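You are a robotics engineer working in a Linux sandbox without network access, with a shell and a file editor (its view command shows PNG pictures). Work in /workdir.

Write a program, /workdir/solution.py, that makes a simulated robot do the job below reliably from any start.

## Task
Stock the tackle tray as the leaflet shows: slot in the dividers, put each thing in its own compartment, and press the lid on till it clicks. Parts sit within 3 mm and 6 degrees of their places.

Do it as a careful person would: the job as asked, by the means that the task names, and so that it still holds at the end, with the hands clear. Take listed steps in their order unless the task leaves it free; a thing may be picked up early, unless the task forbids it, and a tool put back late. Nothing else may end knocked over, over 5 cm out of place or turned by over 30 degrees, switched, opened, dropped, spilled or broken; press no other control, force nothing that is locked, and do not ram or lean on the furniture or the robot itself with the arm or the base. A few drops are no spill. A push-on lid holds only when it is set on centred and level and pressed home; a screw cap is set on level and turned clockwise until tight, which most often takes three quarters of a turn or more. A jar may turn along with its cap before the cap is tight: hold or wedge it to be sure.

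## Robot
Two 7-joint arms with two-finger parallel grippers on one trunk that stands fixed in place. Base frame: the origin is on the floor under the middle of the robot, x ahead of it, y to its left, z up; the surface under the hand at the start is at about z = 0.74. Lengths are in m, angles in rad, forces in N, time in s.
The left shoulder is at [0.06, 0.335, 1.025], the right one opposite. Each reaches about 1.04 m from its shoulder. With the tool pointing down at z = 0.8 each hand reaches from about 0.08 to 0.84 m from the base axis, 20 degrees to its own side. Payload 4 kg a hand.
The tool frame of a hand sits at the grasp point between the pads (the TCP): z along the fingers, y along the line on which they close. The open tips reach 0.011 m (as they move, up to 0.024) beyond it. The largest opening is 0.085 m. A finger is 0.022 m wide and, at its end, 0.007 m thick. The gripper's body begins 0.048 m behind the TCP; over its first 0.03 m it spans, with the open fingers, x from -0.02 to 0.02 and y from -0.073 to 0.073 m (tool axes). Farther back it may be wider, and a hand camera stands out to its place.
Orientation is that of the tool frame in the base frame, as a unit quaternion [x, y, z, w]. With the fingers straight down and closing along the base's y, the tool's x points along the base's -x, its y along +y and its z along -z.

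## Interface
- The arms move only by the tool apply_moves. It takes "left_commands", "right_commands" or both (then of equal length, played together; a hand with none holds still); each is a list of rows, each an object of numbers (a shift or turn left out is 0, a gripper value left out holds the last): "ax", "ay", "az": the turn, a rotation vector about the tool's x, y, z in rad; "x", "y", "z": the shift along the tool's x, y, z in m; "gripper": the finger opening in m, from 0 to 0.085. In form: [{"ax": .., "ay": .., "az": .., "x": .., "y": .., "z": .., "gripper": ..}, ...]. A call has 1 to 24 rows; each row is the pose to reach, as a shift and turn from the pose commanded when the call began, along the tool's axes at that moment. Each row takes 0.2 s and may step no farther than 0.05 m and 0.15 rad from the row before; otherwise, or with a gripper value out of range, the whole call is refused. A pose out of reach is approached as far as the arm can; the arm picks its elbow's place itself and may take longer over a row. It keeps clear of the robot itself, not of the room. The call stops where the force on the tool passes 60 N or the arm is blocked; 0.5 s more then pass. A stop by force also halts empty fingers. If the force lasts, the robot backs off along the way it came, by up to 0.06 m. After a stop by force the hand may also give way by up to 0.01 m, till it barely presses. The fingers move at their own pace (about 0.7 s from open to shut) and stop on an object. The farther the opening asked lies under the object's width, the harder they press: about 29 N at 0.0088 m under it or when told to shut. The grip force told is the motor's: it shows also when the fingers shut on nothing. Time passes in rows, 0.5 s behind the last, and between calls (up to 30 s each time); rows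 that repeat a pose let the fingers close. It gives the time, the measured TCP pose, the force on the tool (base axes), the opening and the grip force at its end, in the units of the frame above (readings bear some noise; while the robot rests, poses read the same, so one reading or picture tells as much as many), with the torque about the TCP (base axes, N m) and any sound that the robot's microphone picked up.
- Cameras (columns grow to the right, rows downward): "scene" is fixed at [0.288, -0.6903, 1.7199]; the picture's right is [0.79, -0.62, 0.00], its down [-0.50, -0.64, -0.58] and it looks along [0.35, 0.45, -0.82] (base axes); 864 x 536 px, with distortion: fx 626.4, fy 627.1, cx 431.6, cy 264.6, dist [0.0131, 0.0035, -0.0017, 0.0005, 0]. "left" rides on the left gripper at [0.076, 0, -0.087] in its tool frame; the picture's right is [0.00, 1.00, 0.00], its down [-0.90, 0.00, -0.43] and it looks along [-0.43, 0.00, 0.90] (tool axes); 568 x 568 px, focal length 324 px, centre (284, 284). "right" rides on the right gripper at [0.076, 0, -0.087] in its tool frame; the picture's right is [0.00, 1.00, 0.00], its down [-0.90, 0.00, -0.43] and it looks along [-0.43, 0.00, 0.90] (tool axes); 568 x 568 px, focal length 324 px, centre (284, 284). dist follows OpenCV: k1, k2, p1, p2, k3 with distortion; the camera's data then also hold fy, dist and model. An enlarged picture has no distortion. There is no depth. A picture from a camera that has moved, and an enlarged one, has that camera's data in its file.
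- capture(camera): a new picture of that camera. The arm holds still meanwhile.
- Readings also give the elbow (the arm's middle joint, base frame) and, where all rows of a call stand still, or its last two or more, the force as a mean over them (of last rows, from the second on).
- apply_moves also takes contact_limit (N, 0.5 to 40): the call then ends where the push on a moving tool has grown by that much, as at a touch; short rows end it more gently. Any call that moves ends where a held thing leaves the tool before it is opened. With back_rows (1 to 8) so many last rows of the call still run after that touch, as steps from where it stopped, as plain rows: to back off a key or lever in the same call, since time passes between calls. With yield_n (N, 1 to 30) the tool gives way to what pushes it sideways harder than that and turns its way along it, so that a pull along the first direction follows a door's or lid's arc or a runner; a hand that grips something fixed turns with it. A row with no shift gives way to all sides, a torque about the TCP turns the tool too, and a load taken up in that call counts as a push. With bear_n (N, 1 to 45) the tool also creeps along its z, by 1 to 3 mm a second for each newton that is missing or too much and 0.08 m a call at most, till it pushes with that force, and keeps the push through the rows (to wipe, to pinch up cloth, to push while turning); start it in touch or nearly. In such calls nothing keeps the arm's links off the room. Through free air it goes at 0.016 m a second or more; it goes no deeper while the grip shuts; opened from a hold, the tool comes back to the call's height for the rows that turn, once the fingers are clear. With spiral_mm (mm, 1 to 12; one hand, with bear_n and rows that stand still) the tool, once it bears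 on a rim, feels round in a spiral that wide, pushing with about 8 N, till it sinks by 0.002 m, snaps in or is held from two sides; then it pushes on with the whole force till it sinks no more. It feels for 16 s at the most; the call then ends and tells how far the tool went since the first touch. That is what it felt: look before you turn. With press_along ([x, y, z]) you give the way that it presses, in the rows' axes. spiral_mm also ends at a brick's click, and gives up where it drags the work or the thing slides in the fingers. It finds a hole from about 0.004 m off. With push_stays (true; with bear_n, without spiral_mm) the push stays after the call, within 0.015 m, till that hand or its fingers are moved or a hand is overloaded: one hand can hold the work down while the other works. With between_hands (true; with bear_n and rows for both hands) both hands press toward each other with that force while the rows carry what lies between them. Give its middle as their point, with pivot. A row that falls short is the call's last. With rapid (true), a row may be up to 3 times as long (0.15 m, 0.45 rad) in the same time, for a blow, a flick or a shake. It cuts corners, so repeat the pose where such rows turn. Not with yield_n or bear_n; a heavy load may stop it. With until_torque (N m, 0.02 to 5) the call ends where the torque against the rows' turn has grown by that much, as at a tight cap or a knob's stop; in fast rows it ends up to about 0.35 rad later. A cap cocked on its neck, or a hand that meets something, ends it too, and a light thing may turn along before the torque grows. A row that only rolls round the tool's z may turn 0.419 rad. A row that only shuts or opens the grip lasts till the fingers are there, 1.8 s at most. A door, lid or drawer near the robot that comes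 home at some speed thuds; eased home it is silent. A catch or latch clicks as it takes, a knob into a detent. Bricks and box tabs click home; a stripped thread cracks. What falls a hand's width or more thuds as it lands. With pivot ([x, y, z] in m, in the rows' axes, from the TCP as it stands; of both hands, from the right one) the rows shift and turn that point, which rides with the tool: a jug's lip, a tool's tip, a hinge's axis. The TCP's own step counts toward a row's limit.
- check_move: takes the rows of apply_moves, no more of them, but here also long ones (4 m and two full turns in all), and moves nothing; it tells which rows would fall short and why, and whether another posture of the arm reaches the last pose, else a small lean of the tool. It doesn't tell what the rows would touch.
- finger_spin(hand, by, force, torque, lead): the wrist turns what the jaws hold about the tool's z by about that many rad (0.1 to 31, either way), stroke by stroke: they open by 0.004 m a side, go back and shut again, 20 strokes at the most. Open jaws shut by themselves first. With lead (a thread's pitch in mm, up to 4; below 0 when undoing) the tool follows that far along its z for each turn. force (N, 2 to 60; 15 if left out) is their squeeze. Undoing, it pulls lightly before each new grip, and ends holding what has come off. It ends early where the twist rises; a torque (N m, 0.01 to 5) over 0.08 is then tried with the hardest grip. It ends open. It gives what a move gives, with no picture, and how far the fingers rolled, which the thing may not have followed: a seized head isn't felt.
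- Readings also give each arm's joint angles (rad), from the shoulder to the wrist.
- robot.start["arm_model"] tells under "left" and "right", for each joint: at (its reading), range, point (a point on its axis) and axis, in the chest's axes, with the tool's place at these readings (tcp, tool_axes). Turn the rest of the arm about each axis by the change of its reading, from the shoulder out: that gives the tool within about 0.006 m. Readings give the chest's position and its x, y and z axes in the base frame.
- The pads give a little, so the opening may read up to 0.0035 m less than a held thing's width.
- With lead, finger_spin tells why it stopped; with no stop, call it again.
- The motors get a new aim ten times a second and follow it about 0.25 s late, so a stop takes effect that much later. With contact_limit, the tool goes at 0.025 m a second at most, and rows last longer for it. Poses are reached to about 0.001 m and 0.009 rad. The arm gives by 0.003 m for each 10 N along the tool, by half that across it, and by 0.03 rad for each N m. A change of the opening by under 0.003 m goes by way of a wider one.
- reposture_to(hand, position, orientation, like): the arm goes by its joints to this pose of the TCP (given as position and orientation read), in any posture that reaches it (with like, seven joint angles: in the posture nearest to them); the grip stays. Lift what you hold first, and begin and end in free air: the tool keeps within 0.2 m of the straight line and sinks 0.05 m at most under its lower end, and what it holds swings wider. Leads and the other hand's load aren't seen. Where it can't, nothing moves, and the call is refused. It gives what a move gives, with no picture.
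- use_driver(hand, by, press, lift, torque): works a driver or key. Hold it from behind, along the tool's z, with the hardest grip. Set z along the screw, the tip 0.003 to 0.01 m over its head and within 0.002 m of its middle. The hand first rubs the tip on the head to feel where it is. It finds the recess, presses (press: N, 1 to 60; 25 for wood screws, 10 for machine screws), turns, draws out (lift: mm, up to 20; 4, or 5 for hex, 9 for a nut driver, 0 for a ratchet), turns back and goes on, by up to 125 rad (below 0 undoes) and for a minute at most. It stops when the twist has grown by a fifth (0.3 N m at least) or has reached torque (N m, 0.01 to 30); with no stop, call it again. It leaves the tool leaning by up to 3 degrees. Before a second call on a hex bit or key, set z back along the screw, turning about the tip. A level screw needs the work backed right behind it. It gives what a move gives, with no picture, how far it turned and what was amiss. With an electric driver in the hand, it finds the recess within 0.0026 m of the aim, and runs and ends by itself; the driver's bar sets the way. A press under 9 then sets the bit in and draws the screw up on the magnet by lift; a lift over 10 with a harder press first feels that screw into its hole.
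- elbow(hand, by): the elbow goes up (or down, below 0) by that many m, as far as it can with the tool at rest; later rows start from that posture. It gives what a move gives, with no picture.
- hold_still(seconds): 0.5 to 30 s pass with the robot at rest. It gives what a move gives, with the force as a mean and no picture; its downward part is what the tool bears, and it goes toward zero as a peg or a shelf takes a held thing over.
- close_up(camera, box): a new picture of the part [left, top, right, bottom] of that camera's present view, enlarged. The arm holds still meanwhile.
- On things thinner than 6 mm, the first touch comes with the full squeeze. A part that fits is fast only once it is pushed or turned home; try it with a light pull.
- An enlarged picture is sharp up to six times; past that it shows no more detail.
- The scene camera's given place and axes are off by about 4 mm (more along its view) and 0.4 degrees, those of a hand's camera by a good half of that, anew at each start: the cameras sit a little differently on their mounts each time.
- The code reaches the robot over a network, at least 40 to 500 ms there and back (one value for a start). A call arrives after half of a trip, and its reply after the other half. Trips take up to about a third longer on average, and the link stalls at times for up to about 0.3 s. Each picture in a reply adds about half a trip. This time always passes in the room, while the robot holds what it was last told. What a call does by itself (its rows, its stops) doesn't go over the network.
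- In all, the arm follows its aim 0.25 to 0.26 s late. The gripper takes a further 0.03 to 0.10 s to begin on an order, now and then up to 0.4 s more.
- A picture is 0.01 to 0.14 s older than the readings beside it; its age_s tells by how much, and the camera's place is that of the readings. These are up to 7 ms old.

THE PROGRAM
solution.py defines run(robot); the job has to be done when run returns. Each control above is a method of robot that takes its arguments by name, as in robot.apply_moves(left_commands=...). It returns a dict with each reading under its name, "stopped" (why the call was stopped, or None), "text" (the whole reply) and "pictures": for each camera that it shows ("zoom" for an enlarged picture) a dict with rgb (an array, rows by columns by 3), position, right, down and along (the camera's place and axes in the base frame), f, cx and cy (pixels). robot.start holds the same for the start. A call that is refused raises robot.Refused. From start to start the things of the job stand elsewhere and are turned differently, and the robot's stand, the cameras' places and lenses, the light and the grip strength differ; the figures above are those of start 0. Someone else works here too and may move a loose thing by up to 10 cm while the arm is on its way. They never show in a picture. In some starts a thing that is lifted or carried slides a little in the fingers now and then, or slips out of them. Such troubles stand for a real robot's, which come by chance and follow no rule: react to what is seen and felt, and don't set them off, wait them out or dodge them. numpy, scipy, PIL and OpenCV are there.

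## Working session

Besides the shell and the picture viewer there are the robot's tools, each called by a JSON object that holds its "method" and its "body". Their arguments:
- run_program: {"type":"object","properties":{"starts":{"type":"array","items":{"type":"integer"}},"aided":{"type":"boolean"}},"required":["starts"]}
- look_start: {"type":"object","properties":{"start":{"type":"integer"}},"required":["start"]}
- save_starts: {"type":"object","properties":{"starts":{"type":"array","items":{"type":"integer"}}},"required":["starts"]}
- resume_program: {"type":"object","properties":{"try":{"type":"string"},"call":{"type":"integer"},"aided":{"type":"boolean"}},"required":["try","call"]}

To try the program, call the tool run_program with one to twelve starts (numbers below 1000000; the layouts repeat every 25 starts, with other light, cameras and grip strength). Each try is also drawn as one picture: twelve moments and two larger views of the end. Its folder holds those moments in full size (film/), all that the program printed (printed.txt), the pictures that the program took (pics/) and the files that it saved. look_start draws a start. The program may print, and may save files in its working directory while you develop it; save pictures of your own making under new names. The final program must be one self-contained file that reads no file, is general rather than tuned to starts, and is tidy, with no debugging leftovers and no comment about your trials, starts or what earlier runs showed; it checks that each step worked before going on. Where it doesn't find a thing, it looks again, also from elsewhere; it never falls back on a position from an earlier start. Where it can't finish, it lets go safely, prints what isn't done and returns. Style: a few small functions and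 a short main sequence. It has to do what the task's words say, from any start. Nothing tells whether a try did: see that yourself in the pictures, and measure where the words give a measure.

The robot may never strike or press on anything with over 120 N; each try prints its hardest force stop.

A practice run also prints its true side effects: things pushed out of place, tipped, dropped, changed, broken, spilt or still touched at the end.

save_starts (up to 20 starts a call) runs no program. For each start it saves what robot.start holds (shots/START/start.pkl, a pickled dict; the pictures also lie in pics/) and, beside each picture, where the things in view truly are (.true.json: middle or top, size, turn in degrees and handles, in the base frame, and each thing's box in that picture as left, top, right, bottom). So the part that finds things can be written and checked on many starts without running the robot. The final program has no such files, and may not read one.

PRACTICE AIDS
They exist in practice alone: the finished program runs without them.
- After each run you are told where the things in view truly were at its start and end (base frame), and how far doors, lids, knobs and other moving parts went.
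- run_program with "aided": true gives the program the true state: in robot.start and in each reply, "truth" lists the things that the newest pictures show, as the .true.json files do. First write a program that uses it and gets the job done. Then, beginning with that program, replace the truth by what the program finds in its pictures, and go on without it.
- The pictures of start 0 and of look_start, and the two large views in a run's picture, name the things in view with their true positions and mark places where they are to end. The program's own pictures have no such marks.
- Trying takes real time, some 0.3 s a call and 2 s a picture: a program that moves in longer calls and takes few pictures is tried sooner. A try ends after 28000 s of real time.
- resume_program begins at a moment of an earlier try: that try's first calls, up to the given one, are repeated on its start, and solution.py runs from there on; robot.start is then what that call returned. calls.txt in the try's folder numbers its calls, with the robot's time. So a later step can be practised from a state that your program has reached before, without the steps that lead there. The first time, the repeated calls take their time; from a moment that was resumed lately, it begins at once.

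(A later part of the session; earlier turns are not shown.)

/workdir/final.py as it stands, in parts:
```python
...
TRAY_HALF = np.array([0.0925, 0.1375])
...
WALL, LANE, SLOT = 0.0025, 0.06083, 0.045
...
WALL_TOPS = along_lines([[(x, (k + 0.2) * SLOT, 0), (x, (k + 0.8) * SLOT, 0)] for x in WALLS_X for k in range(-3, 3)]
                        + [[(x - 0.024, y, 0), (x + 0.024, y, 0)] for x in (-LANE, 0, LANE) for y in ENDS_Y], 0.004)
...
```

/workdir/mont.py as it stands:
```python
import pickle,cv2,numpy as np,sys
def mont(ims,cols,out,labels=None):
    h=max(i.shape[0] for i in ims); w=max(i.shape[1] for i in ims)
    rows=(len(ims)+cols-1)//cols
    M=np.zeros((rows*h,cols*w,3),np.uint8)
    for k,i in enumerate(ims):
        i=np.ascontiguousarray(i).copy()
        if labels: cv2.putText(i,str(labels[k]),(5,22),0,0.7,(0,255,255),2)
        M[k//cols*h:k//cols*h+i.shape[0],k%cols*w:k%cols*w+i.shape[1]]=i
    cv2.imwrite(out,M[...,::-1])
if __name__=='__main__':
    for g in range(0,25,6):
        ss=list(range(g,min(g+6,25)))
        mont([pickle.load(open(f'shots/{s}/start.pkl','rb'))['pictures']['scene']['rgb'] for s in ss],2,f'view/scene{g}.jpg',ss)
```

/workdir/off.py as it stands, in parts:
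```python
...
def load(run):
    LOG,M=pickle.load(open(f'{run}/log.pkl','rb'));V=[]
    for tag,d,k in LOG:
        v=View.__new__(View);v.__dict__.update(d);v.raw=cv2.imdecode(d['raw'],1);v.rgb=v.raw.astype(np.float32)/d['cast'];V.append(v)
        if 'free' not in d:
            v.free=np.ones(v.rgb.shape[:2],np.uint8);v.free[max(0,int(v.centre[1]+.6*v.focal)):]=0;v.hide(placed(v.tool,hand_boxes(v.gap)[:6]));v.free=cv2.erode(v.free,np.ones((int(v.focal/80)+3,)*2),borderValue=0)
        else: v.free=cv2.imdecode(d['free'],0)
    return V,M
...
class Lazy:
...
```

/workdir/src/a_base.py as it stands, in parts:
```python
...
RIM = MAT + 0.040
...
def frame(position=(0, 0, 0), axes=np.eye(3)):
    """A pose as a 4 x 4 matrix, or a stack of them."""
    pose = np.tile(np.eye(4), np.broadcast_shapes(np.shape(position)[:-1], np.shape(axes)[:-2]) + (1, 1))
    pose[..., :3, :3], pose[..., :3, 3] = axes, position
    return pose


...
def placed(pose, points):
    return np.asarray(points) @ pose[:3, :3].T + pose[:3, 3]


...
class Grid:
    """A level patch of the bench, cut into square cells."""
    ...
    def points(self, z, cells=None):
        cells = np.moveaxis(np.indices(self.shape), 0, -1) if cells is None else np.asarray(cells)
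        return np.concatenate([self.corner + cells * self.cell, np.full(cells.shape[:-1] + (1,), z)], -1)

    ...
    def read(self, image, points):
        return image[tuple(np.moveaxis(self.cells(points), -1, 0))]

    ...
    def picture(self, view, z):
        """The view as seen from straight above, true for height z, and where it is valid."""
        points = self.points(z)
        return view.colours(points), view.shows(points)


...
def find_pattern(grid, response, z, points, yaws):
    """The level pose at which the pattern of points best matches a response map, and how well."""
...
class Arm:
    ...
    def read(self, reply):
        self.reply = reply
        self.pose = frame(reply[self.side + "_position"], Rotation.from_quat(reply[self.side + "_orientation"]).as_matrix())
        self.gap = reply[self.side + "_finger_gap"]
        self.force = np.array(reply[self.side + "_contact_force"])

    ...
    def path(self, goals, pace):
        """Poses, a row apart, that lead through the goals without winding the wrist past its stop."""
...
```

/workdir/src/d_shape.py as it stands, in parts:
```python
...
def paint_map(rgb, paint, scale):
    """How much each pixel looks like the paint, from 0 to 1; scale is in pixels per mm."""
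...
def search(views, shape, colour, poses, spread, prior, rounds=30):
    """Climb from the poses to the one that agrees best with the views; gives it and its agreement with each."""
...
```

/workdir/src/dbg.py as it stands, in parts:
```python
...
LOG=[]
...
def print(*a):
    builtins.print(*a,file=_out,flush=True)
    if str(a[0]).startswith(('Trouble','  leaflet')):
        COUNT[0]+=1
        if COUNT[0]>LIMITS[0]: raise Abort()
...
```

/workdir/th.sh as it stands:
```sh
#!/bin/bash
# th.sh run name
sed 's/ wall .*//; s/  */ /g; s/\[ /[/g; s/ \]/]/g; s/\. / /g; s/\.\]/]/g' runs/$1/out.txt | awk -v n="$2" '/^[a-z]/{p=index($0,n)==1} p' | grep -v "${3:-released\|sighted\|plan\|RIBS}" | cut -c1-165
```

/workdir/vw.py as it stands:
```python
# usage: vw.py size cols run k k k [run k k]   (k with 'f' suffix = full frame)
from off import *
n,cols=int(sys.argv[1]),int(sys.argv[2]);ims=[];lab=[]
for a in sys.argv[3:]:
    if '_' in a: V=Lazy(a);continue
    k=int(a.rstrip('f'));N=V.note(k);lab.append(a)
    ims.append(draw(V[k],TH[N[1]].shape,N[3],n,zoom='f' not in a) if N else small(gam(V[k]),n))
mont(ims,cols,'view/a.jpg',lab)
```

{"method": "run_program", "body": {"starts": [250,251,252,253,255,256,258,260,265,267]}}

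```text
start 250: the program ran to its end; ended at 1290 s after 643 calls; force stops 0; side effects: none; picture: runs/047_start250/film.png
truly, at the start (base frame, m): divider middle [0.52, -0.004, 0.767], turned 0.0 degrees; divider middle [0.52, -0.04, 0.767], turned 0.0 degrees; divider middle [0.52, -0.076, 0.767], turned 0.0 degrees; divider middle [0.52, -0.112, 0.767], turned 0.0 degrees; divider middle [0.52, -0.148, 0.767], turned 0.0 degrees; divider middle [0.52, -0.184, 0.767], turned 0.0 degrees; divider middle [0.52, -0.22, 0.767], turned 0.0 degrees; divider middle [0.52, -0.256, 0.767], turned 0.0 degrees; blue minnow lure middle [0.773, 0.104, 0.758], turned 104.0 degrees; pink minnow lure middle [0.587, 0.156, 0.758], turned 27.0 degrees; red crankbait middle [0.594, 0.288, 0.749], turned -25.0 degrees; yellow crankbait middle [0.487, 0.293, 0.749], turned 1.0 degrees; green crankbait middle [0.714, 0.263, 0.759], turned -68.0 degrees; round bobber middle [0.467, 0.144, 0.766], turned 32.0 degrees; round bobber middle [0.622, 0.047, 0.766], turned -171.0 degrees; bell sinker middle [0.545, 0.069, 0.762], turned 113.0 degrees
truly, at the end (base frame, m): divider middle [0.625, -0.046, 0.771], turned 0.0 degrees; divider middle [0.625, -0.091, 0.771], turned 0.0 degrees; divider middle [0.686, -0.09, 0.771], turned 0.0 degrees; divider middle [0.626, -0.136, 0.771], turned 0.0 degrees; divider middle [0.747, -0.135, 0.771], turned 0.0 degrees; divider middle [0.626, -0.18, 0.771], turned 0.0 degrees; divider middle [0.687, -0.18, 0.771], turned 0.0 degrees; divider middle [0.625, -0.225, 0.771], turned 0.0 degrees; blue minnow lure middle [0.773, 0.104, 0.758], turned 104.0 degrees; pink minnow lure middle [0.587, 0.156, 0.758],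 turned 27.0 degrees; red crankbait middle [0.594, 0.288, 0.749], turned -25.0 degrees; yellow crankbait middle [0.487, 0.293, 0.749], turned 1.0 degrees; green crankbait middle [0.714, 0.263, 0.759], turned -68.0 degrees; round bobber middle [0.625, -0.068, 0.77], turned 159.0 degrees; round bobber middle [0.622, 0.047, 0.766], turned -171.0 degrees; bell sinker middle [0.545, 0.069, 0.762], turned 113.0 degrees

start 251: the program ran to its end; ended at 1319 s after 663 calls; force stops 0; side effects: split shot pot is still touched; picture: runs/047_start251/film.png
truly, at the start (base frame, m): divider middle [0.57, -0.054, 0.767], turned 0.0 degrees; divider middle [0.57, -0.09, 0.767], turned 0.0 degrees; divider middle [0.57, -0.126, 0.767], turned 0.0 degrees; divider middle [0.57, -0.162, 0.767], turned 0.0 degrees; divider middle [0.57, -0.198, 0.767], turned 0.0 degrees; divider middle [0.57, -0.234, 0.767], turned 0.0 degrees; divider middle [0.57, -0.27, 0.767], turned 0.0 degrees; divider middle [0.57, -0.306, 0.767], turned 0.0 degrees; blue minnow lure middle [0.852, 0.137, 0.758], turned 94.0 degrees; pink minnow lure middle [0.812, 0.041, 0.758], turned 157.0 degrees; red crankbait middle [0.671, 0.149, 0.759], turned 65.0 degrees; yellow crankbait middle [0.685, 0.035, 0.759], turned 0.0 degrees; green crankbait middle [0.919, 0.092, 0.749], turned 84.0 degrees; round bobber middle [0.564, 0.199, 0.766], turned -153.0 degrees; round bobber middle [0.551, 0.249, 0.756], turned 178.0 degrees; bell sinker middle [0.535, 0.004, 0.762], turned 165.0 degrees
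truly, at the end (base frame, m): divider middle [0.688, -0.08, 0.771], turned -3.0 degrees; divider middle [0.686, -0.124, 0.771], turned -3.0 degrees; divider middle [0.746, -0.128, 0.771], turned -3.0 degrees; divider middle [0.683, -0.17, 0.771], turned -3.0 degrees; divider middle [0.804, -0.176, 0.771], turned -3.0 degrees; divider middle [0.68, -0.214, 0.771], turned -3.0 degrees; divider middle [0.741, -0.217, 0.771], turned -3.0 degrees; divider middle [0.678, -0.259, 0.771], turned -3.0 degrees; blue minnow lure middle [0.852, 0.137, 0.758], turned 94.0 degrees; pink minnow lure middle [0.812, 0.041, 0.758], turned 157.0 degrees; red crankbait middle [0.671, 0.149, 0.759], turned 65.0 degrees; yellow crankbait middle [0.685, 0.035, 0.759], turned 0.0 degrees; green crankbait middle [0.919, 0.092, 0.749], turned 84.0 degrees; round bobber middle [0.687, -0.101, 0.768], turned 73.0 degrees; round bobber middle [0.551, 0.249, 0.756], turned 178.0 degrees; bell sinker middle [0.535, 0.004, 0.762], turned 165.0 degrees

start 252: the program ran to its end; ended at 1125 s after 609 calls; force stops 0; side effects: none; picture: runs/047_start252/film.png
truly, at the start (base frame, m): divider middle [0.57, -0.104, 0.767], turned 0.0 degrees; divider middle [0.57, -0.14, 0.767], turned 0.0 degrees; divider middle [0.57, -0.176, 0.767], turned 0.0 degrees; divider middle [0.57, -0.212, 0.767], turned 0.0 degrees; divider middle [0.57, -0.248, 0.767], turned 0.0 degrees; divider middle [0.57, -0.284, 0.767], turned 0.0 degrees; divider middle [0.57, -0.32, 0.767], turned 0.0 degrees; divider middle [0.57, -0.356, 0.767], turned 0.0 degrees; blue minnow lure middle [0.874, 0.081, 0.755], turned -163.0 degrees; pink minnow lure middle [0.813, -0.025, 0.758],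 turned 8.0 degrees; red crankbait middle [0.619, 0.213, 0.749], turned 61.0 degrees; yellow crankbait middle [0.532, -0.048, 0.759], turned 168.0 degrees; green crankbait middle [0.608, -0.055, 0.759], turned 78.0 degrees; round bobber middle [0.619, 0.051, 0.766], turned 85.0 degrees; round bobber middle [0.81, 0.035, 0.766], turned -64.0 degrees; bell sinker middle [0.913, 0.027, 0.752], turned 52.0 degrees
truly, at the end (base frame, m): divider middle [0.68, -0.126, 0.771], turned -2.0 degrees; divider middle [0.679, -0.171, 0.771], turned -2.0 degrees; divider middle [0.739, -0.173, 0.771], turned -2.0 degrees; divider middle [0.677, -0.216, 0.771], turned -2.0 degrees; divider middle [0.799, -0.22, 0.771], turned -2.0 degrees; divider middle [0.675, -0.261, 0.771], turned -2.0 degrees; divider middle [0.736, -0.262, 0.771], turned -2.0 degrees; divider middle [0.675, -0.306, 0.771], turned -2.0 degrees; blue minnow lure middle [0.876, 0.081, 0.754], turned -163.0 degrees; pink minnow lure middle [0.813, -0.025, 0.758], turned 8.0 degrees; red crankbait middle [0.619, 0.213, 0.749], turned 61.0 degrees; yellow crankbait middle [0.532, -0.048, 0.759], turned 168.0 degrees; green crankbait middle [0.608, -0.055, 0.759], turned 78.0 degrees; round bobber middle [0.619, 0.051, 0.766], turned 85.0 degrees; round bobber middle [0.679, -0.098, 0.77], turned -17.0 degrees; bell sinker middle [0.555, 0.025, 0.762], turned 51.0 degrees

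start 253: the program ran to its end; ended at 1280 s after 655 calls; force stops 0; side effects: none; picture: runs/047_start253/film.png
truly, at the start (base frame, m): divider middle [0.47, -0.004, 0.767], turned 0.0 degrees; divider middle [0.47, -0.04, 0.767], turned 0.0 degrees; divider middle [0.47, -0.076, 0.767], turned 0.0 degrees; divider middle [0.47, -0.112, 0.767], turned 0.0 degrees; divider middle [0.47, -0.148, 0.767], turned 0.0 degrees; divider middle [0.47, -0.184, 0.767], turned 0.0 degrees; divider middle [0.47, -0.22, 0.767], turned 0.0 degrees; divider middle [0.47, -0.256, 0.767], turned 0.0 degrees; blue minnow lure middle [0.736, 0.141, 0.758], turned -54.0 degrees; pink minnow lure middle [0.536, 0.072, 0.758], turned 68.0 degrees; red crankbait middle [0.627, 0.292, 0.752], turned -83.0 degrees; yellow crankbait middle [0.73, 0.259, 0.759], turned -114.0 degrees; green crankbait middle [0.539, 0.311, 0.749], turned 32.0 degrees; round bobber middle [0.415, 0.232, 0.766], turned 47.0 degrees; round bobber middle [0.47, 0.231, 0.766], turned -24.0 degrees; bell sinker middle [0.663, 0.162, 0.762], turned -12.0 degrees
truly, at the end (base frame, m): divider middle [0.582, -0.039, 0.771], turned -1.0 degrees; divider middle [0.581, -0.084, 0.771], turned -1.0 degrees; divider middle [0.642, -0.085, 0.771], turned -1.0 degrees; divider middle [0.58, -0.13, 0.771], turned -1.0 degrees; divider middle [0.702, -0.131, 0.771], turned -1.0 degrees; divider middle [0.579, -0.174, 0.771], turned -1.0 degrees; divider middle [0.64, -0.175, 0.771], turned -1.0 degrees; divider middle [0.578, -0.219, 0.771], turned -1.0 degrees; blue minnow lure middle [0.736, 0.141, 0.758], turned -54.0 degrees; pink minnow lure middle [0.536, 0.072, 0.758], turned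 68.0 degrees; red crankbait middle [0.627, 0.292, 0.752], turned -83.0 degrees; yellow crankbait middle [0.731, 0.259, 0.759], turned -114.0 degrees; green crankbait middle [0.539, 0.311, 0.749], turned 32.0 degrees; round bobber middle [0.581, -0.062, 0.77], turned -62.0 degrees; round bobber middle [0.582, -0.017, 0.77], turned -46.0 degrees; bell sinker middle [0.58, -0.109, 0.766], turned -149.0 degrees

start 255: the program ran to its end; ended at 1083 s after 490 calls; force stops 0; side effects: lure tray is still touched; picture: runs/047_start255/film.png
truly, at the start (base frame, m): divider middle [0.52, 0.046, 0.767], turned 0.0 degrees; divider middle [0.52, 0.01, 0.767], turned 0.0 degrees; divider middle [0.52, -0.026, 0.767], turned 0.0 degrees; divider middle [0.52, -0.062, 0.767], turned 0.0 degrees; divider middle [0.52, -0.098, 0.767], turned 0.0 degrees; divider middle [0.52, -0.134, 0.767], turned 0.0 degrees; divider middle [0.52, -0.17, 0.767], turned 0.0 degrees; divider middle [0.52, -0.206, 0.767], turned 0.0 degrees; blue minnow lure middle [0.763, 0.166, 0.758], turned 85.0 degrees; pink minnow lure middle [0.662, 0.181, 0.758], turned -9.0 degrees; red crankbait middle [0.723, 0.304, 0.759], turned -62.0 degrees; yellow crankbait middle [0.866, 0.186, 0.749], turned 83.0 degrees; green crankbait middle [0.631, 0.352, 0.749], turned -151.0 degrees; round bobber middle [0.713, 0.094, 0.766], turned -23.0 degrees; round bobber middle [0.462, 0.095, 0.766], turned -79.0 degrees; bell sinker middle [0.462, 0.001, 0.762], turned -178.0 degrees
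truly, at the end (base frame, m): divider middle [0.627, 0.015, 0.771], turned 2.0 degrees; divider middle [0.628, -0.03, 0.771], turned 2.0 degrees; divider middle [0.689, -0.029, 0.771], turned 2.0 degrees; divider middle [0.63, -0.075, 0.771], turned 2.0 degrees; divider middle [0.751, -0.072, 0.771], turned 2.0 degrees; divider middle [0.63, -0.12, 0.771], turned 2.0 degrees; divider middle [0.691, -0.118, 0.771], turned 2.0 degrees; divider middle [0.632, -0.165, 0.771], turned 2.0 degrees; pink minnow lure middle [0.662, 0.182, 0.758], turned -9.0 degrees; green crankbait middle [0.631, 0.352, 0.749], turned -151.0 degrees; round bobber middle [0.713, 0.094, 0.766], turned -23.0 degrees; round bobber middle [0.462, 0.095, 0.766], turned -79.0 degrees; bell sinker middle [0.63, -0.055, 0.766], turned 168.0 degrees; split shot pot middle [0.629, -0.136, 0.77], turned -166.0 degrees; swivel pot middle [0.447, 0.332, 0.751], turned -15.0 degrees; sorting board middle [0.635, -0.08, 0.751], turned -90.0 degrees

start 256: the program ran to its end; ended at 1259 s after 606 calls; force stops 0; side effects: split shot pot is still touched; picture: runs/047_start256/film.png
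truly, at the start (base frame, m): divider middle [0.47, -0.154, 0.767], turned 0.0 degrees; divider middle [0.47, -0.19, 0.767], turned 0.0 degrees; divider middle [0.47, -0.226, 0.767], turned 0.0 degrees; divider middle [0.47, -0.262, 0.767], turned 0.0 degrees; divider middle [0.47, -0.298, 0.767], turned 0.0 degrees; divider middle [0.47, -0.334, 0.767], turned 0.0 degrees; divider middle [0.47, -0.37, 0.767], turned 0.0 degrees; divider middle [0.47, -0.406, 0.767], turned 0.0 degrees; blue minnow lure middle [0.506, -0.008, 0.758], turned 17.0 degrees; pink minnow lure middle [0.747, -0.031, 0.758], turned -13.0 degrees; red crankbait middle [0.668, -0.111, 0.759], turned -1.0 degrees; yellow crankbait middle [0.681, 0.118, 0.759], turned 101.0 degrees; green crankbait middle [0.621, 0.102, 0.759], turned -120.0 degrees; round bobber middle [0.397, 0.152, 0.756], turned -65.0 degrees; round bobber middle [0.473, 0.159, 0.756], turned 1.0 degrees; bell sinker middle [0.467, 0.043, 0.762], turned 163.0 degrees
truly, at the end (base frame, m): divider middle [0.552, -0.167, 0.771], turned 3.0 degrees; divider middle [0.555, -0.211, 0.771], turned 3.0 degrees; divider middle [0.615, -0.208, 0.771], turned 3.0 degrees; divider middle [0.557, -0.256, 0.771], turned 3.0 degrees; divider middle [0.678, -0.25, 0.771], turned 3.0 degrees; divider middle [0.559, -0.3, 0.771], turned 3.0 degrees; divider middle [0.62, -0.298, 0.771], turned 3.0 degrees; divider middle [0.562, -0.346, 0.771], turned 3.0 degrees; blue minnow lure middle [0.506, -0.008, 0.758], turned 17.0 degrees; pink minnow lure middle [0.747, -0.031, 0.758], turned -13.0 degrees; red crankbait middle [0.666, -0.101, 0.759], turned -9.0 degrees; yellow crankbait middle [0.681, 0.118, 0.759], turned 101.0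 degrees; green crankbait middle [0.621, 0.103, 0.759], turned -119.0 degrees; round bobber middle [0.558, -0.145, 0.767], turned -142.0 degrees; round bobber middle [0.473, 0.159, 0.756], turned 1.0 degrees; bell sinker middle [0.555, -0.233, 0.766], turned -151.0 degrees

start 258: the program ran to its end; ended at 1255 s after 632 calls; force stops 0; side effects: none; picture: runs/047_start258/film.png
truly, at the start (base frame, m): divider middle [0.52, -0.004, 0.767], turned 0.0 degrees; divider middle [0.52, -0.04, 0.767], turned 0.0 degrees; divider middle [0.52, -0.076, 0.767], turned 0.0 degrees; divider middle [0.52, -0.112, 0.767], turned 0.0 degrees; divider middle [0.52, -0.148, 0.767], turned 0.0 degrees; divider middle [0.52, -0.184, 0.767], turned 0.0 degrees; divider middle [0.52, -0.22, 0.767], turned 0.0 degrees; divider middle [0.52, -0.256, 0.767], turned 0.0 degrees; blue minnow lure middle [0.744, 0.098, 0.758], turned 17.0 degrees; pink minnow lure middle [0.548, 0.312, 0.748], turned 27.0 degrees; red crankbait middle [0.549, 0.09, 0.759], turned 13.0 degrees; yellow crankbait middle [0.572, 0.211, 0.759], turned -28.0 degrees; green crankbait middle [0.638, 0.274, 0.758], turned -90.0 degrees; round bobber middle [0.647, 0.131, 0.766], turned 124.0 degrees; round bobber middle [0.536, 0.146, 0.766], turned 149.0 degrees; bell sinker middle [0.707, 0.253, 0.762], turned -102.0 degrees
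truly, at the end (base frame, m): divider middle [0.627, -0.121, 0.771], turned -1.0 degrees; divider middle [0.625, -0.166, 0.771], turned -1.0 degrees; divider middle [0.687, -0.167, 0.771], turned -1.0 degrees; divider middle [0.625, -0.211, 0.771], turned -1.0 degrees; blue minnow lure middle [0.744, 0.098, 0.758], turned 17.0 degrees; red crankbait middle [0.593, 0.128, 0.759], turned 14.0 degrees; yellow crankbait middle [0.572, 0.211, 0.759], turned -28.0 degrees; green crankbait middle [0.646, 0.294, 0.752], turned -71.0 degrees; bell sinker middle [0.626, -0.143, 0.766], turned -120.0 degrees; bell sinker middle [0.628, -0.099, 0.766], turned 63.0 degrees; split shot pot middle [0.625, -0.188, 0.765], turned 143.0 degrees; swivel pot middle [0.624, -0.234, 0.765], turned 70.0 degrees; tray lid middle [0.647, -0.485, 0.763], turned -106.0 degrees

start 260: the program ran to its end; ended at 1449 s after 627 calls; force stops 0; side effects: none; picture: runs/047_start260/film.png
truly, at the start (base frame, m): divider middle [0.47, -0.004, 0.767], turned 0.0 degrees; divider middle [0.47, -0.04, 0.767], turned 0.0 degrees; divider middle [0.47, -0.076, 0.767], turned 0.0 degrees; divider middle [0.47, -0.112, 0.767], turned 0.0 degrees; divider middle [0.47, -0.148, 0.767], turned 0.0 degrees; divider middle [0.47, -0.184, 0.767], turned 0.0 degrees; divider middle [0.47, -0.22, 0.767], turned 0.0 degrees; divider middle [0.47, -0.256, 0.767], turned 0.0 degrees; blue minnow lure middle [0.725, 0.097, 0.758], turned 56.0 degrees; pink minnow lure middle [0.52, 0.3, 0.753], turned 91.0 degrees; red crankbait middle [0.734, 0.259, 0.759], turned 116.0 degrees; yellow crankbait middle [0.427, 0.033, 0.759], turned 180.0 degrees; green crankbait middle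 [0.418, 0.288, 0.749], turned -165.0 degrees; round bobber middle [0.572, 0.131, 0.766], turned 30.0 degrees; round bobber middle [0.611, 0.302, 0.753], turned 155.0 degrees; bell sinker middle [0.622, 0.101, 0.762], turned -119.0 degrees
truly, at the end (base frame, m): divider middle [0.577, -0.028, 0.771], turned -1.0 degrees; divider middle [0.577, -0.073, 0.771], turned -1.0 degrees; divider middle [0.637, -0.074, 0.771], turned -1.0 degrees; divider middle [0.575, -0.117, 0.771], turned -1.0 degrees; divider middle [0.697, -0.121, 0.771], turned -1.0 degrees; divider middle [0.574, -0.162, 0.771], turned -1.0 degrees; divider middle [0.635, -0.164, 0.771], turned -1.0 degrees; divider middle [0.573, -0.207, 0.771], turned -1.0 degrees; blue minnow lure middle [0.725, 0.097, 0.758], turned 56.0 degrees; pink minnow lure middle [0.523, 0.303, 0.752], turned 93.0 degrees; red crankbait middle [0.734, 0.259, 0.759], turned 116.0 degrees; yellow crankbait middle [0.427, 0.033, 0.759], turned 180.0 degrees; green crankbait middle [0.418, 0.288, 0.749], turned -165.0 degrees; round bobber middle [0.572, 0.131, 0.766], turned 30.0 degrees; round bobber middle [0.472, 0.114, 0.766], turned 91.0 degrees; bell sinker middle [0.573, -0.139, 0.766], turned 134.0 degrees

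start 265: the program ran to its end; ended at 1331 s after 610 calls; force stops 0; side effects: bobber is still touched; picture: runs/047_start265/film.png
truly, at the start (base frame, m): divider middle [0.47, -0.154, 0.767], turned 0.0 degrees; divider middle [0.47, -0.19, 0.767], turned 0.0 degrees; divider middle [0.47, -0.226, 0.767], turned 0.0 degrees; divider middle [0.47, -0.262, 0.767], turned 0.0 degrees; divider middle [0.47, -0.298, 0.767], turned 0.0 degrees; divider middle [0.47, -0.334, 0.767], turned 0.0 degrees; divider middle [0.47, -0.37, 0.767], turned 0.0 degrees; divider middle [0.47, -0.406, 0.767], turned 0.0 degrees; blue minnow lure middle [0.727, 0.105, 0.758], turned 92.0 degrees; pink minnow lure middle [0.662, 0.053, 0.758], turned -111.0 degrees; red crankbait middle [0.508, -0.055, 0.759], turned 54.0 degrees; yellow crankbait middle [0.55, 0.144, 0.749], turned 173.0 degrees; green crankbait middle [0.777, 0.072, 0.75], turned -77.0 degrees; round bobber middle [0.552, 0.046, 0.766], turned 158.0 degrees; round bobber middle [0.395, -0.223, 0.756], turned -37.0 degrees; bell sinker middle [0.725, -0.023, 0.762], turned 88.0 degrees
truly, at the end (base frame, m): divider middle [0.695, -0.277, 0.771], turned 0.0 degrees; divider middle [0.573, -0.321, 0.771], turned 0.0 degrees; divider middle [0.634, -0.232, 0.771], turned 0.0 degrees; divider middle [0.695, -0.232, 0.771], turned 0.0 degrees; divider middle [0.635, -0.277, 0.771], turned 0.0 degrees; divider middle [0.634, -0.322, 0.771], turned 0.0 degrees; divider middle [0.574, -0.366, 0.771], turned 0.0 degrees; divider middle [0.47, -0.406, 0.767], turned 0.0 degrees; blue minnow lure middle [0.727, 0.105, 0.758], turned 91.0 degrees; pink minnow lure middle [0.662, 0.053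, 0.758], turned -111.0 degrees; red crankbait middle [0.508, -0.055, 0.759], turned 54.0 degrees; yellow crankbait middle [0.55, 0.144, 0.749], turned 173.0 degrees; green crankbait middle [0.774, 0.072, 0.749], turned -82.0 degrees; round bobber middle [0.574, -0.208, 0.823], turned 157.0 degrees; round bobber middle [0.395, -0.223, 0.756], turned -37.0 degrees; bell sinker middle [0.575, -0.298, 0.766], turned -43.0 degrees

start 267: the program ran to its end; ended at 1326 s after 574 calls; force stops 0; side effects: none; picture: runs/047_start267/film.png
truly, at the start (base frame, m): divider middle [0.47, -0.104, 0.767], turned 0.0 degrees; divider middle [0.47, -0.14, 0.767], turned 0.0 degrees; divider middle [0.47, -0.176, 0.767], turned 0.0 degrees; divider middle [0.47, -0.212, 0.767], turned 0.0 degrees; divider middle [0.47, -0.248, 0.767], turned 0.0 degrees; divider middle [0.47, -0.284, 0.767], turned 0.0 degrees; divider middle [0.47, -0.32, 0.767], turned 0.0 degrees; divider middle [0.47, -0.356, 0.767], turned 0.0 degrees; blue minnow lure middle [0.773, 0.052, 0.755], turned 147.0 degrees; pink minnow lure middle [0.665, 0.067, 0.758], turned 105.0 degrees; red crankbait middle [0.597, 0.191, 0.749], turned -172.0 degrees; yellow crankbait middle [0.499, -0.037, 0.759], turned -111.0 degrees; green crankbait middle [0.541, 0.057, 0.759], turned -78.0 degrees; round bobber middle [0.447, 0.192, 0.756], turned 107.0 degrees; round bobber middle [0.739, -0.06, 0.766], turned -75.0 degrees; bell sinker middle [0.658, -0.05, 0.762], turned -130.0 degrees
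truly, at the end (base frame, m): divider middle [0.57, -0.134, 0.771], turned -1.0 degrees; divider middle [0.569, -0.178, 0.771], turned -1.0 degrees; divider middle [0.63, -0.18, 0.771], turned -2.0 degrees; divider middle [0.568, -0.223, 0.771], turned -1.0 degrees; divider middle [0.689, -0.226, 0.771], turned -2.0 degrees; divider middle [0.566, -0.269, 0.771], turned -1.0 degrees; divider middle [0.627, -0.27, 0.771], turned -1.0 degrees; divider middle [0.565, -0.313, 0.771], turned -1.0 degrees; blue minnow lure middle [0.774, 0.052, 0.755], turned 146.0 degrees; pink minnow lure middle [0.665, 0.067, 0.758], turned 105.0 degrees; red crankbait middle [0.597, 0.191, 0.749], turned -172.0 degrees; yellow crankbait middle [0.499, -0.035, 0.759], turned -140.0 degrees; green crankbait middle [0.541, 0.057, 0.759], turned -78.0 degrees; round bobber middle [0.447, 0.192, 0.756], turned 107.0 degrees; round bobber middle [0.571, -0.11, 0.77], turned -76.0 degrees; bell sinker middle [0.566, -0.2, 0.766], turned 108.0 degrees
```

```bash
cd /workdir && mkdir -p bak/047 && cp src/* bak/047/ && python hist.py 047 | sed 's/\[[lr][-0-9]* g[0-9]* [^]]*\]/M/g'; grep -l Traceback runs/047*/out.txt
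```

```text
250 swivel pot : t2 M !let_fall t174 e11.3/174.2 DRAG t176 e0.4/175.9 DRAG t177 e2.3/177.0 DRAG t178 e1.1/178.3 DRAG t179 e0.2/178.6 DRAG t178 e0.3/178.3 DRAG t178 e0.1/177.6 DRAG t178 e0.6/178.4 DRAG t178 e0.6/177.6
250 second sinker : t2 M !let_fall t3 e12.2/2.6 DRAG t0 e1.1/0.1
250 second bobber : t1 M !let_fall t113 e3.8/113.2 M !met_something t113 e2.9/112.8 M t68 M L t2 e0.8/2.2
250 split shot pot : t0 M !let_fall t84 e16.8/83.8 DRAG t84 e17.0/83.7 DRAG t83 e17.1/82.9 DRAG t84 e16.9/83.8 DRAG t84 e16.9/84.0 DRAG t84 e17.0/83.8 DRAG t86 e8.0/86.3 DRAG t76 e6.2/75.6 DRAG t0?146
251 swivel pot : t3 M t0 M !let_fall t79 e9.6/78.6 M !slipped_out t0 M !has_moved t81?80 SEEK t1 M L t0 e3.5/0.1 DRAG t0 e0.8/0.1
251 second sinker : t110 M t1 M !let_fall t2 e13.8/1.5 DRAG t0 e2.3/0.2
251 second bobber : t1 M !let_fall t68 e12.3/67.7 DRAG t68 e14.6/67.8 DRAG t69 e11.1/69.0 DRAG t69 e9.9/69.5 DRAG t68 e7.8/67.8 DRAG t68 e2.7/67.9 M !met_something t69 e3.9/68.7 M !met_something t69 e5.0/68.7 DRAG t67 e1.7/67.2
251 split shot pot : t1 M !let_fall t131 e3.2/131.0 DRAG t178 e1.2/178.1 DRAG t177 e0.8/176.9 DRAG t175 e0.5/175.5 DRAG t176 e1.1/175.7 DRAG t177 e1.8/177.0 DRAG t177 e0.9/176.7 M !met_something t177 e0.2/177.3 M
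252 second sinker : t3 M !let_fall t3?68 R108(0.69,70) e14.7/108.1 DRAG t105 e10.2/105.4 DRAG t106 e12.2/106.5 DRAG t97?76 R105(0.74,78) R3(0.61,80) SEEK SEEK t1 M t2 M Lx Lx Lx !its_compartment t1 M Lx Lx Lx !its_compartment t1 M Lx Lx Lx !its_compartment t2 M Lx Lx Lx !its_compartment
252 split shot pot : t0 M !let_fall t0 e12.6/0.3 DRAG t0 e3.1/0.5 DRAG t0 e1.6/0.0
252 first bobber : t2 M !let_fall
253 second bobber : t1 M !let_fall t67 e12.3/67.5 DRAG t67 e9.0/67.2 DRAG t113 e3.4/113.5 M t68 M L t0 e4.3/0.4 DRAG t2 e0.3/2.2
253 swivel pot : t0 M !let_fall t0 e6.9/0.1 DRAG t0 e3.6/0.3 DRAG t1 e1.3/0.5
253 first sinker : t1 M !let_fall t1 e15.6/1.4 DRAG t1 e3.1/1.0 M L t0 e1.7/0.2
253 first bobber : t2 M !let_fall t33 e6.5/32.6 M t32 M L t1 e0.2/1.4
253 split shot pot : t0 M !let_fall t75 e7.8/75.3 M t1 M L t0 e0.8/0.2
253 second sinker : t0 M !let_fall t2 e12.8/2.0 DRAG t1 e3.4/0.5 M L t0 e0.5/0.3
255 first sinker : t1 M !slipped_out t48?69 SEEK SEEK t1 M !let_fall t14?87 R2(0.78,89) e20.5/1.7 DRAG t0 e11.4/0.2 DRAG t1 e2.2/0.8
255 split shot pot : t0 M !let_fall t88 e21.3/88.0 DRAG t0?102 !it_was t0?108 R88(0.98,110) e3.0/87.6 M !proper_hold t87 e8.9/86.7 M !met_something t0?118 R88(0.98,120) e8.9/88.4 M !slipped_out t85 e10.5/85.3 DRAG t0?126 R85(0.97,128) e6.2/85.1 M !met_something
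256 swivel pot : t0 M !let_fall t172 e3.4/172.4 DRAG t176 e0.1/176.3 DRAG t178 e0.7/178.3 DRAG t179 e0.8/178.9 DRAG t177 e1.0/176.9 DRAG t179 e0.8/178.7 DRAG t179 e0.6/178.7 DRAG t178 e0.4/178.3 DRAG t179 e0.4/178.6
256 first sinker : t1 M !let_fall t1 e13.1/1.2 DRAG t0 e2.7/0.2 M L t1 e1.2/0.6
256 first bobber : t2 M !let_fall t110 e13.0/110.4 DRAG t111 e11.7/110.7 DRAG t112 e14.1/112.2 DRAG t113 !it_was t113 e14.0/112.5 DRAG t114 e13.1/113.8 DRAG t112 e11.9/112.3 DRAG t113 e11.3/112.6 DRAG t113 e12.2/113.5 DRAG
256 split shot pot : t1 M !let_fall t28?130 R89(1.01,132) e8.5/88.6 M t1 M
258 second bobber : t0 M !let_fall t70 e12.9/69.8 DRAG t32 e3.0/32.3 M t32 M L t1 e1.1/1.0
258 swivel pot : t25 M !let_fall t0 e5.8/0.2 DRAG t1 e0.7/0.9
258 first sinker : t0 M !let_fall t2 e12.0/1.6 DRAG t48?97 R1(0.81,99) e11.0/0.9 M L t1 e0.6/0.9
258 first bobber : t0 M !let_fall t111?111 R36(0.83,113) e16.5/35.8 DRAG t3 e9.2/2.7 DRAG t2 e7.2/1.6 DRAG t2 e0.8/1.5
258 split shot pot : t0 M !let_fall t0 e10.8/0.4 DRAG t0 e4.1/0.1 DRAG t0 e0.4/0.3
258 second sinker : t3 M !let_fall t1 e5.2/0.9 M !met_something t1 e4.3/0.8 M L t0 e0.3/0.1
260 split shot pot : t1 M !let_fall t0?69 R178(1.11,71) e10.1/177.6 DRAG t175 e1.6/175.3 DRAG t172 e0.4/172.0 DRAG t172 e1.0/171.9 DRAG t175 e1.4/174.7 DRAG t176 e1.3/176.2 DRAG t176 e1.2/176.3 DRAG t171 e0.4/171.3 DRAG t178 e0.8/177.6
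260 first bobber : t113 M t0 M !has_moved t170?97 SEEK t1 M !let_fall t36 e13.5/36.0 DRAG t36 e12.7/36.1 DRAG t35 e12.6/35.3 DRAG t68 e5.3/68.5 DRAG t70 e0.6/69.6 M !met_something t70 e2.3/70.1 M
260 second sinker : t1 M !let_fall t1 e14.0/1.3 DRAG t1 e7.5/1.0 DRAG t2 e2.8/2.0 M L t1 e1.7/0.6
260 swivel pot : t0 M !let_fall
265 split shot pot : t25 M !let_fall t0?75 R87(0.91,77) e11.3/86.9 DRAG t0?79 R87(1.00,81) e2.3/86.7 M t1 M !has_moved t1 M L t0 e5.6/0.5 DRAG t0 e0.5/0.1
265 second sinker : t127?98 SEEK SEEK t0?111 SEEK SEEK t0?124 SEEK SEEK t79?137 R106(0.43,139) R107(0.53,141) SEEK t1 M !let_fall t2 e10.6/1.6 DRAG t0 e1.3/0.2
265 second bobber : t1 M !let_fall t1 e6.5/0.6 DRAG t1 e6.8/1.5 DRAG t35 e1.5/35.5 M t0 M
267 first sinker : t0 M !let_fall t53?68 R1(0.77,70) e21.7/0.6 DRAG t22?72 R0(0.73,74) e19.9/0.4 DRAG t42?76 R1(0.79,78) e12.2/1.5 DRAG t2 e1.9/2.0
267 first bobber : t2 M !let_fall t176?87 R114(1.10,89) e9.3/114.1 DRAG t113 e8.4/113.4 DRAG t114 e7.3/113.5 DRAG t112 e1.0/112.4 M !slipped_out t174?99 SEEK t112 M !met_something t112 M t1 M L t1 e0.3/0.6
267 split shot pot : t29 M !let_fall t53 e9.5/53.0 DRAG t60 e6.3/59.9 DRAG t87 e4.3/87.4 DRAG t65 e0.5/64.9 DRAG t81 e4.7/81.4 M !proper_hold t85 e8.7/84.6 M !proper_hold
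```

```bash
cd /workdir && grep "^divider\|check\|Trouble" runs/047_start265/out.txt | cut -c1-120 | head -30; ./th.sh 047_start265 "second sinker" "RIBS" | head -24; grep "sighted" runs/047_start265/out.txt | head -11
```

```text
divider 0
  check 14 [ 0.09 -0.    0.    0.    0.    2.71]
divider 1
  check 20 [  0.07   0.13   0.     0.     0.   -11.19]
divider 2
  check 26 [ 0.92 -0.11  0.    0.    0.   -9.43]
divider 3
  check 32 [ 0.31 -0.13  0.    0.    0.   -1.4 ]
divider 4
Trouble: the tray is not where it was. at [699.6  13.7 995.8] [ 752.2 -276.5  844. ] t 212.9
divider 4
  check 38 None
  check 51 [ 0.18 -0.01  0.    0.    0.    5.64]
divider 5
  check 57 [ 0.1   0.24  0.    0.    0.   -4.19]
divider 6
  check 63 [0.05 0.05 0.   0.   0.   0.04]
divider 7
  check 69 [ 0.16 -0.02  0.    0.    0.   -6.91]
Trouble: let fall. at [627.7  13.5 993.8] [ 583.9 -338.6  848.6] t 477.7
Trouble: the split shot pot has moved. at [417.7 571.  980.3] [449.  -78.5 818.2] t 628.4
Trouble: let fall. at [417.4 572.1 981.4] [ 579.5 -303.9  836.6] t 1099.2
Trouble: let fall. at [415.1 571.9 985. ] [ 579.1 -204.4  844.9] t 1192.3
second sinker 40 0 t 730
 inspect right [98, 99] [341.3 -174.8 751.8] [-5.87 139.39 -57.53] tilt 127 moved [-33.56 -2.11 -3.03] [-0.15 0.24 0.62 0.49]
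 leaflet 0.126 0.34400000000000003 [100]
 leaflet 0.126 0.34400000000000003 [101, 102, 103, 104, 105, 106, 107, 108, 109, 110]
 sighted second bobber 1.06 [396.2 -223.6 757.5] [-0.97 -3.73 -146.41]
 sighted first bobber 1.02 [545 45.2 754.3] [-1.74 -1.45 -22.95]
 sighted swivel pot 0.97 [611.9 -53.5 759.7] [13.23 -24.51 64.88]
 sighted red crankbait 0.82 [507.4 -57.8 750.8] [0.4 -4.04 -128.37]
 sighted yellow crankbait 0.73 [551.4 142.3 755.2] [-9.23 3.28 -8.94]
 sighted pink minnow 0.72 [653.7 39.6 751.2] [-99.34 -75.88 27.07]
 sighted green crankbait 0.65 [775.8 72 754.9] [-78.22 -98.89 49.55]
 sighted first sinker 0.6 [374.4 -137.3 751.9] [-33.55 156.29 -49.25]
 sighted blue minnow 0.55 [730.7 95.4 757.5] [-65.02 -83.68 64.47]
 sighted second sinker 0.53 [380.3 -338.6 755.3] [129.7 -0.48 9.24]
second sinker 40 1 t 798
 inspect right [111, 112] [368 -345.6 749.6] [-0.05 0.11 -28.41] tilt 0 moved [-12.24 -7.04 -5.69] [0.01 0.37 -0.23 0.38]
 leaflet 0.126 0.34400000000000003 [113]
 leaflet 0.126 0.34400000000000003 [114, 115, 116, 117, 118, 119, 120, 121, 122, 123]
 sighted swivel pot 1.04 [610.8 -55.3 758.4] [1.52 -3.33 46.94]
 sighted second bobber 1.04 [396.8 -223.8 759] [-2.89 0.01 -33.07]
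 sighted first bobber 1.03 [555.3 46.3 768.7] [-0.43 -1 87.3]
 sighted pink minnow 0.86 [659.6 52.4 756.1] [-3.22 1.47 70.64]
 sighted red crankbait 0.85 [507.5 -58.7 750] [1.48 0.11 -128.17]
 sighted yellow crankbait 0.75 [552.4 142.5 755.3] [-0.78 -0.99 -8.47]
  sighted first bobber 1.07 [ 395.6 -223.9  755.1] [ -3.51   1.28 -30.7 ]
  sighted second bobber 1.0 [545.4  46.6 755.2] [  -0.7    -1.45 -163.37]
  sighted swivel pot 0.97 [612.9 -51.6 758.4] [ -9.05 -43.45 143.48]
  sighted split shot pot 0.95 [ 397.1 -325.5  754. ] [-13.39 -12.49  67.8 ]
  sighted pink minnow 0.83 [660.4  51.7 758.3] [ 1.19  4.19 70.3 ]
  sighted red crankbait 0.75 [507.3 -57.9 750.8] [   1.44   -8.23 -128.05]
  sighted yellow crankbait 0.69 [549.  143.9 754.6] [-32.16   0.63  -6.43]
  sighted green crankbait 0.68 [774.8  72.  747.9] [-2.57 -5.38 97.32]
  sighted blue minnow 0.57 [728.4 105.9 752.5] [ -7.52  -7.82 -87.93]
  sighted first sinker 0.5 [377.8  76.4 753.7] [-78.39  28.47 -29.9 ]
  sighted second sinker 0.48 [ 374.8 -172.7  754.8] [128.21  52.23  10.05]
```

View /workdir/runs/047_start265/film.png

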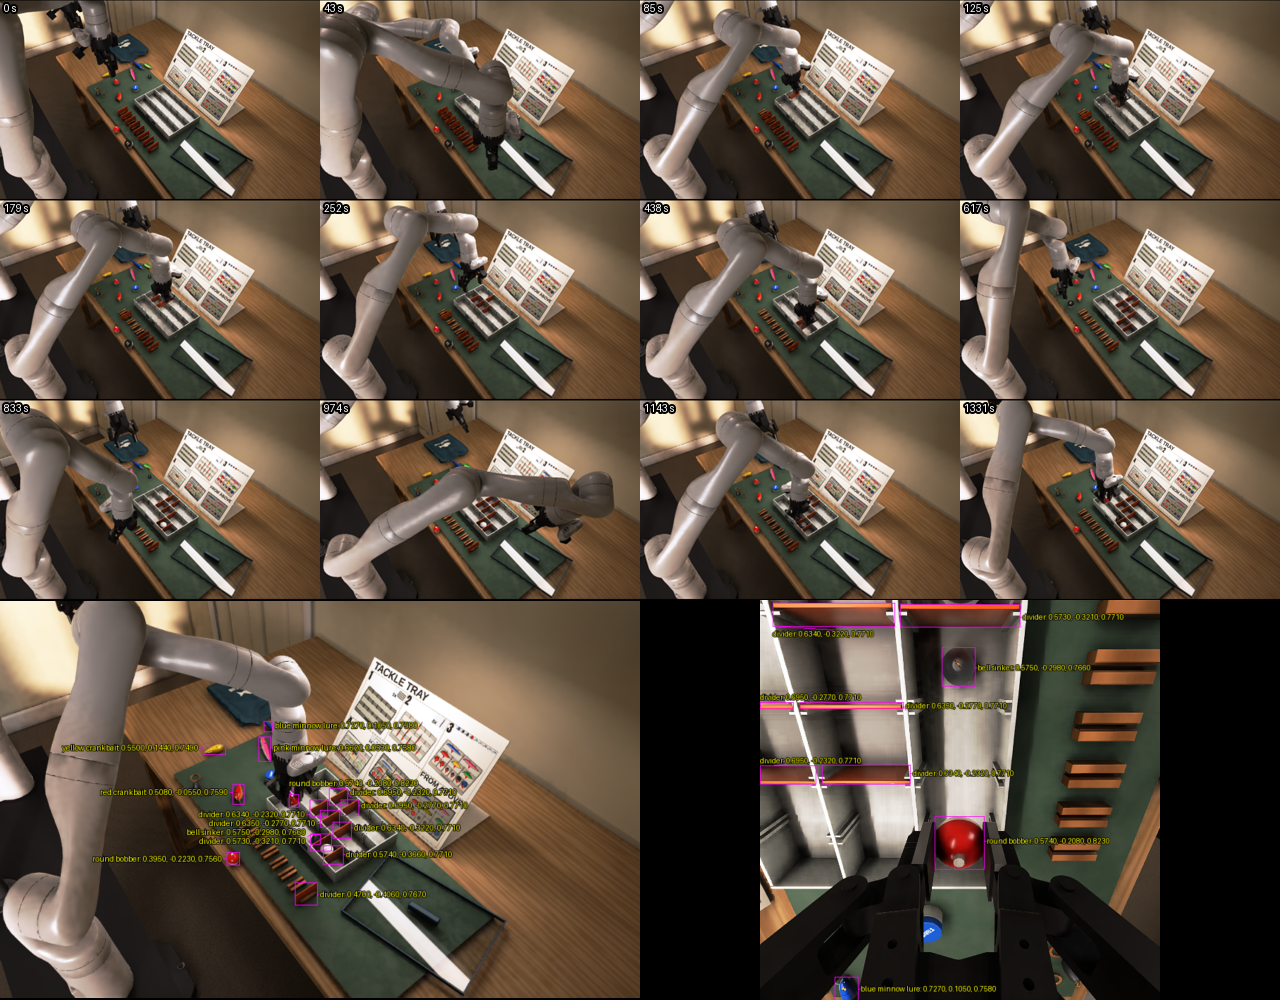

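```bash
cd /workdir && head -4 runs/047_start265/out.txt | cut -c1-150; python vw.py 400 4 047_start265 0 1 2 3 4 5 6 7
```

```text
  calibrated 586 0.11980039494635704 [ 701.  -279.5  790. ] [ 0.    0.   -0.04] wall 44 cpu 1 apply 10/33 captu 1/2 close 4/9
  calibrated 592 0.09976786421771001 [ 701.4 -279.9  790. ] [0.   0.   0.03] wall 69 cpu 1 apply 15/50 captu 1/2 close 8/16
divider 0
  took [ 475.6 -153.5  767. ] [0.   0.   0.01] 1.9 [ 0.84  0.7  -1.22 -4.   -6.    0.23]
```

View /workdir/view/a.jpg

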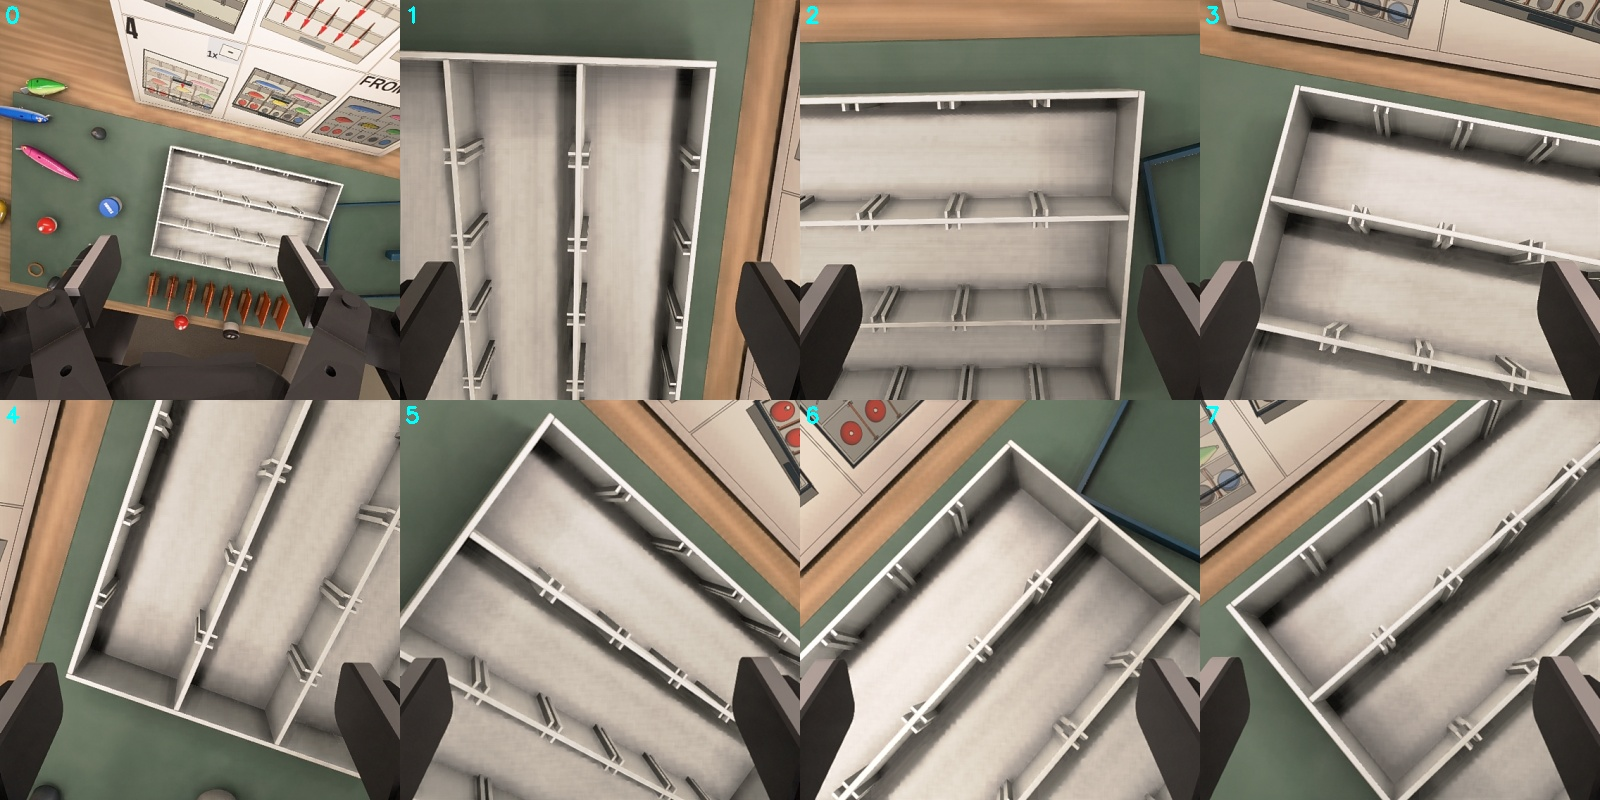

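```bash
cd /workdir && cat > t33.py <<'E'
from off import *
import re
D=[]
for run in sorted(glob.glob('runs/0*')):
    if int(run[5:8])<12 or not os.path.exists(run+'/log.pkl'): continue
    txt=open(run+'/out.txt').read();m=re.search(r'calibrated.*?\[(.*?)\]',txt)
    if not m: continue
    try: V=Lazy(run)
    except Exception as e: continue
    t0=V.LOG[0][1]['tool'];ks=[k for k,l in enumerate(V.LOG) if abs(l[1]['tool']-t0).max()<0.02]
    for k in sorted(set([ks[0],ks[-1]])):
        v=V[k];v.grey=v.rgb=None;D.append((run[5:],k,np.array(m[1].split(),float),v))
pickle.dump(D,open('t33.pkl','wb'));print(len(D))
E
time python t33.py; cat > t34.py <<'E'
from off import *
D=pickle.load(open('t33.pkl','rb'));R=[]
for run,k,t,v in D:
    v.rgb=v.raw.astype(np.float32)/v.cast
    grid = Grid(v.pose[:3, 3], 0.4, 0.002)
    image, valid = grid.picture(v, RIM)
    thin = cv2.morphologyEx(image.min(2), cv2.MORPH_TOPHAT, np.ones((5, 5)))
    resp=np.minimum(thin / 50, 1) * valid
    p,s=find_pattern(grid,resp,RIM,WALL_TOPS[0],np.radians(np.arange(-6,7,1.5)))
    p=p@frame(round((t[0]/1e3-(.061 if '265' in run else 0)-p[0,3])/LANE)*LANE*X)
    r=cv2.GaussianBlur(resp.astype(np.float32),(0,0),1);bare=np.maximum(paint_map(image,'mat',0),0*paint_map(image,'wood',0))
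    ins=Grid((0,0),TRAY_HALF,0.004).points(0)
    R.append((run,k,[grid.read(r,placed(p@frame(j*LANE*X),WALL_TOPS[0])).mean() for j in (-1,0,1)],[grid.read(bare,placed(p@frame(j*LANE*X),ins)).mean() for j in (-1,0,1)],[np.log(grid.read(image.min(2)+5,placed(p@frame(j*LANE*X),ins))).mean() for j in (-1,0,1)]))
for c,sg in ((2,1),(3,-1),(4,1)):
    R.sort(key=lambda r:min(sg*(r[c][1]-r[c][0]),sg*(r[c][1]-r[c][2])))
    for r in R[:6]: print(c,r[0],r[1],np.array(r[2]),np.array(r[3]),np.array(r[4]))
E
time python t34.py
```

```text
Traceback (most recent call last):
  File "/workdir/t33.py", line 6, in <module>
    txt=open(run+'/out.txt').read();m=re.search(r'calibrated.*?\[(.*?)\]',txt)
        ~~~~^^^^^^^^^^^^^^^^
FileNotFoundError: [Errno 2] No such file or directory: 'runs/012_start16/out.txt'

real	0m0.295s
user	0m0.511s
sys	0m0.028s
Traceback (most recent call last):
  File "/workdir/t34.py", line 2, in <module>
    D=pickle.load(open('t33.pkl','rb'));R=[]
                  ~~~~^^^^^^^^^^^^^^^^
FileNotFoundError: [Errno 2] No such file or directory: 't33.pkl'

real	0m0.306s
user	0m0.529s
sys	0m0.020s
```

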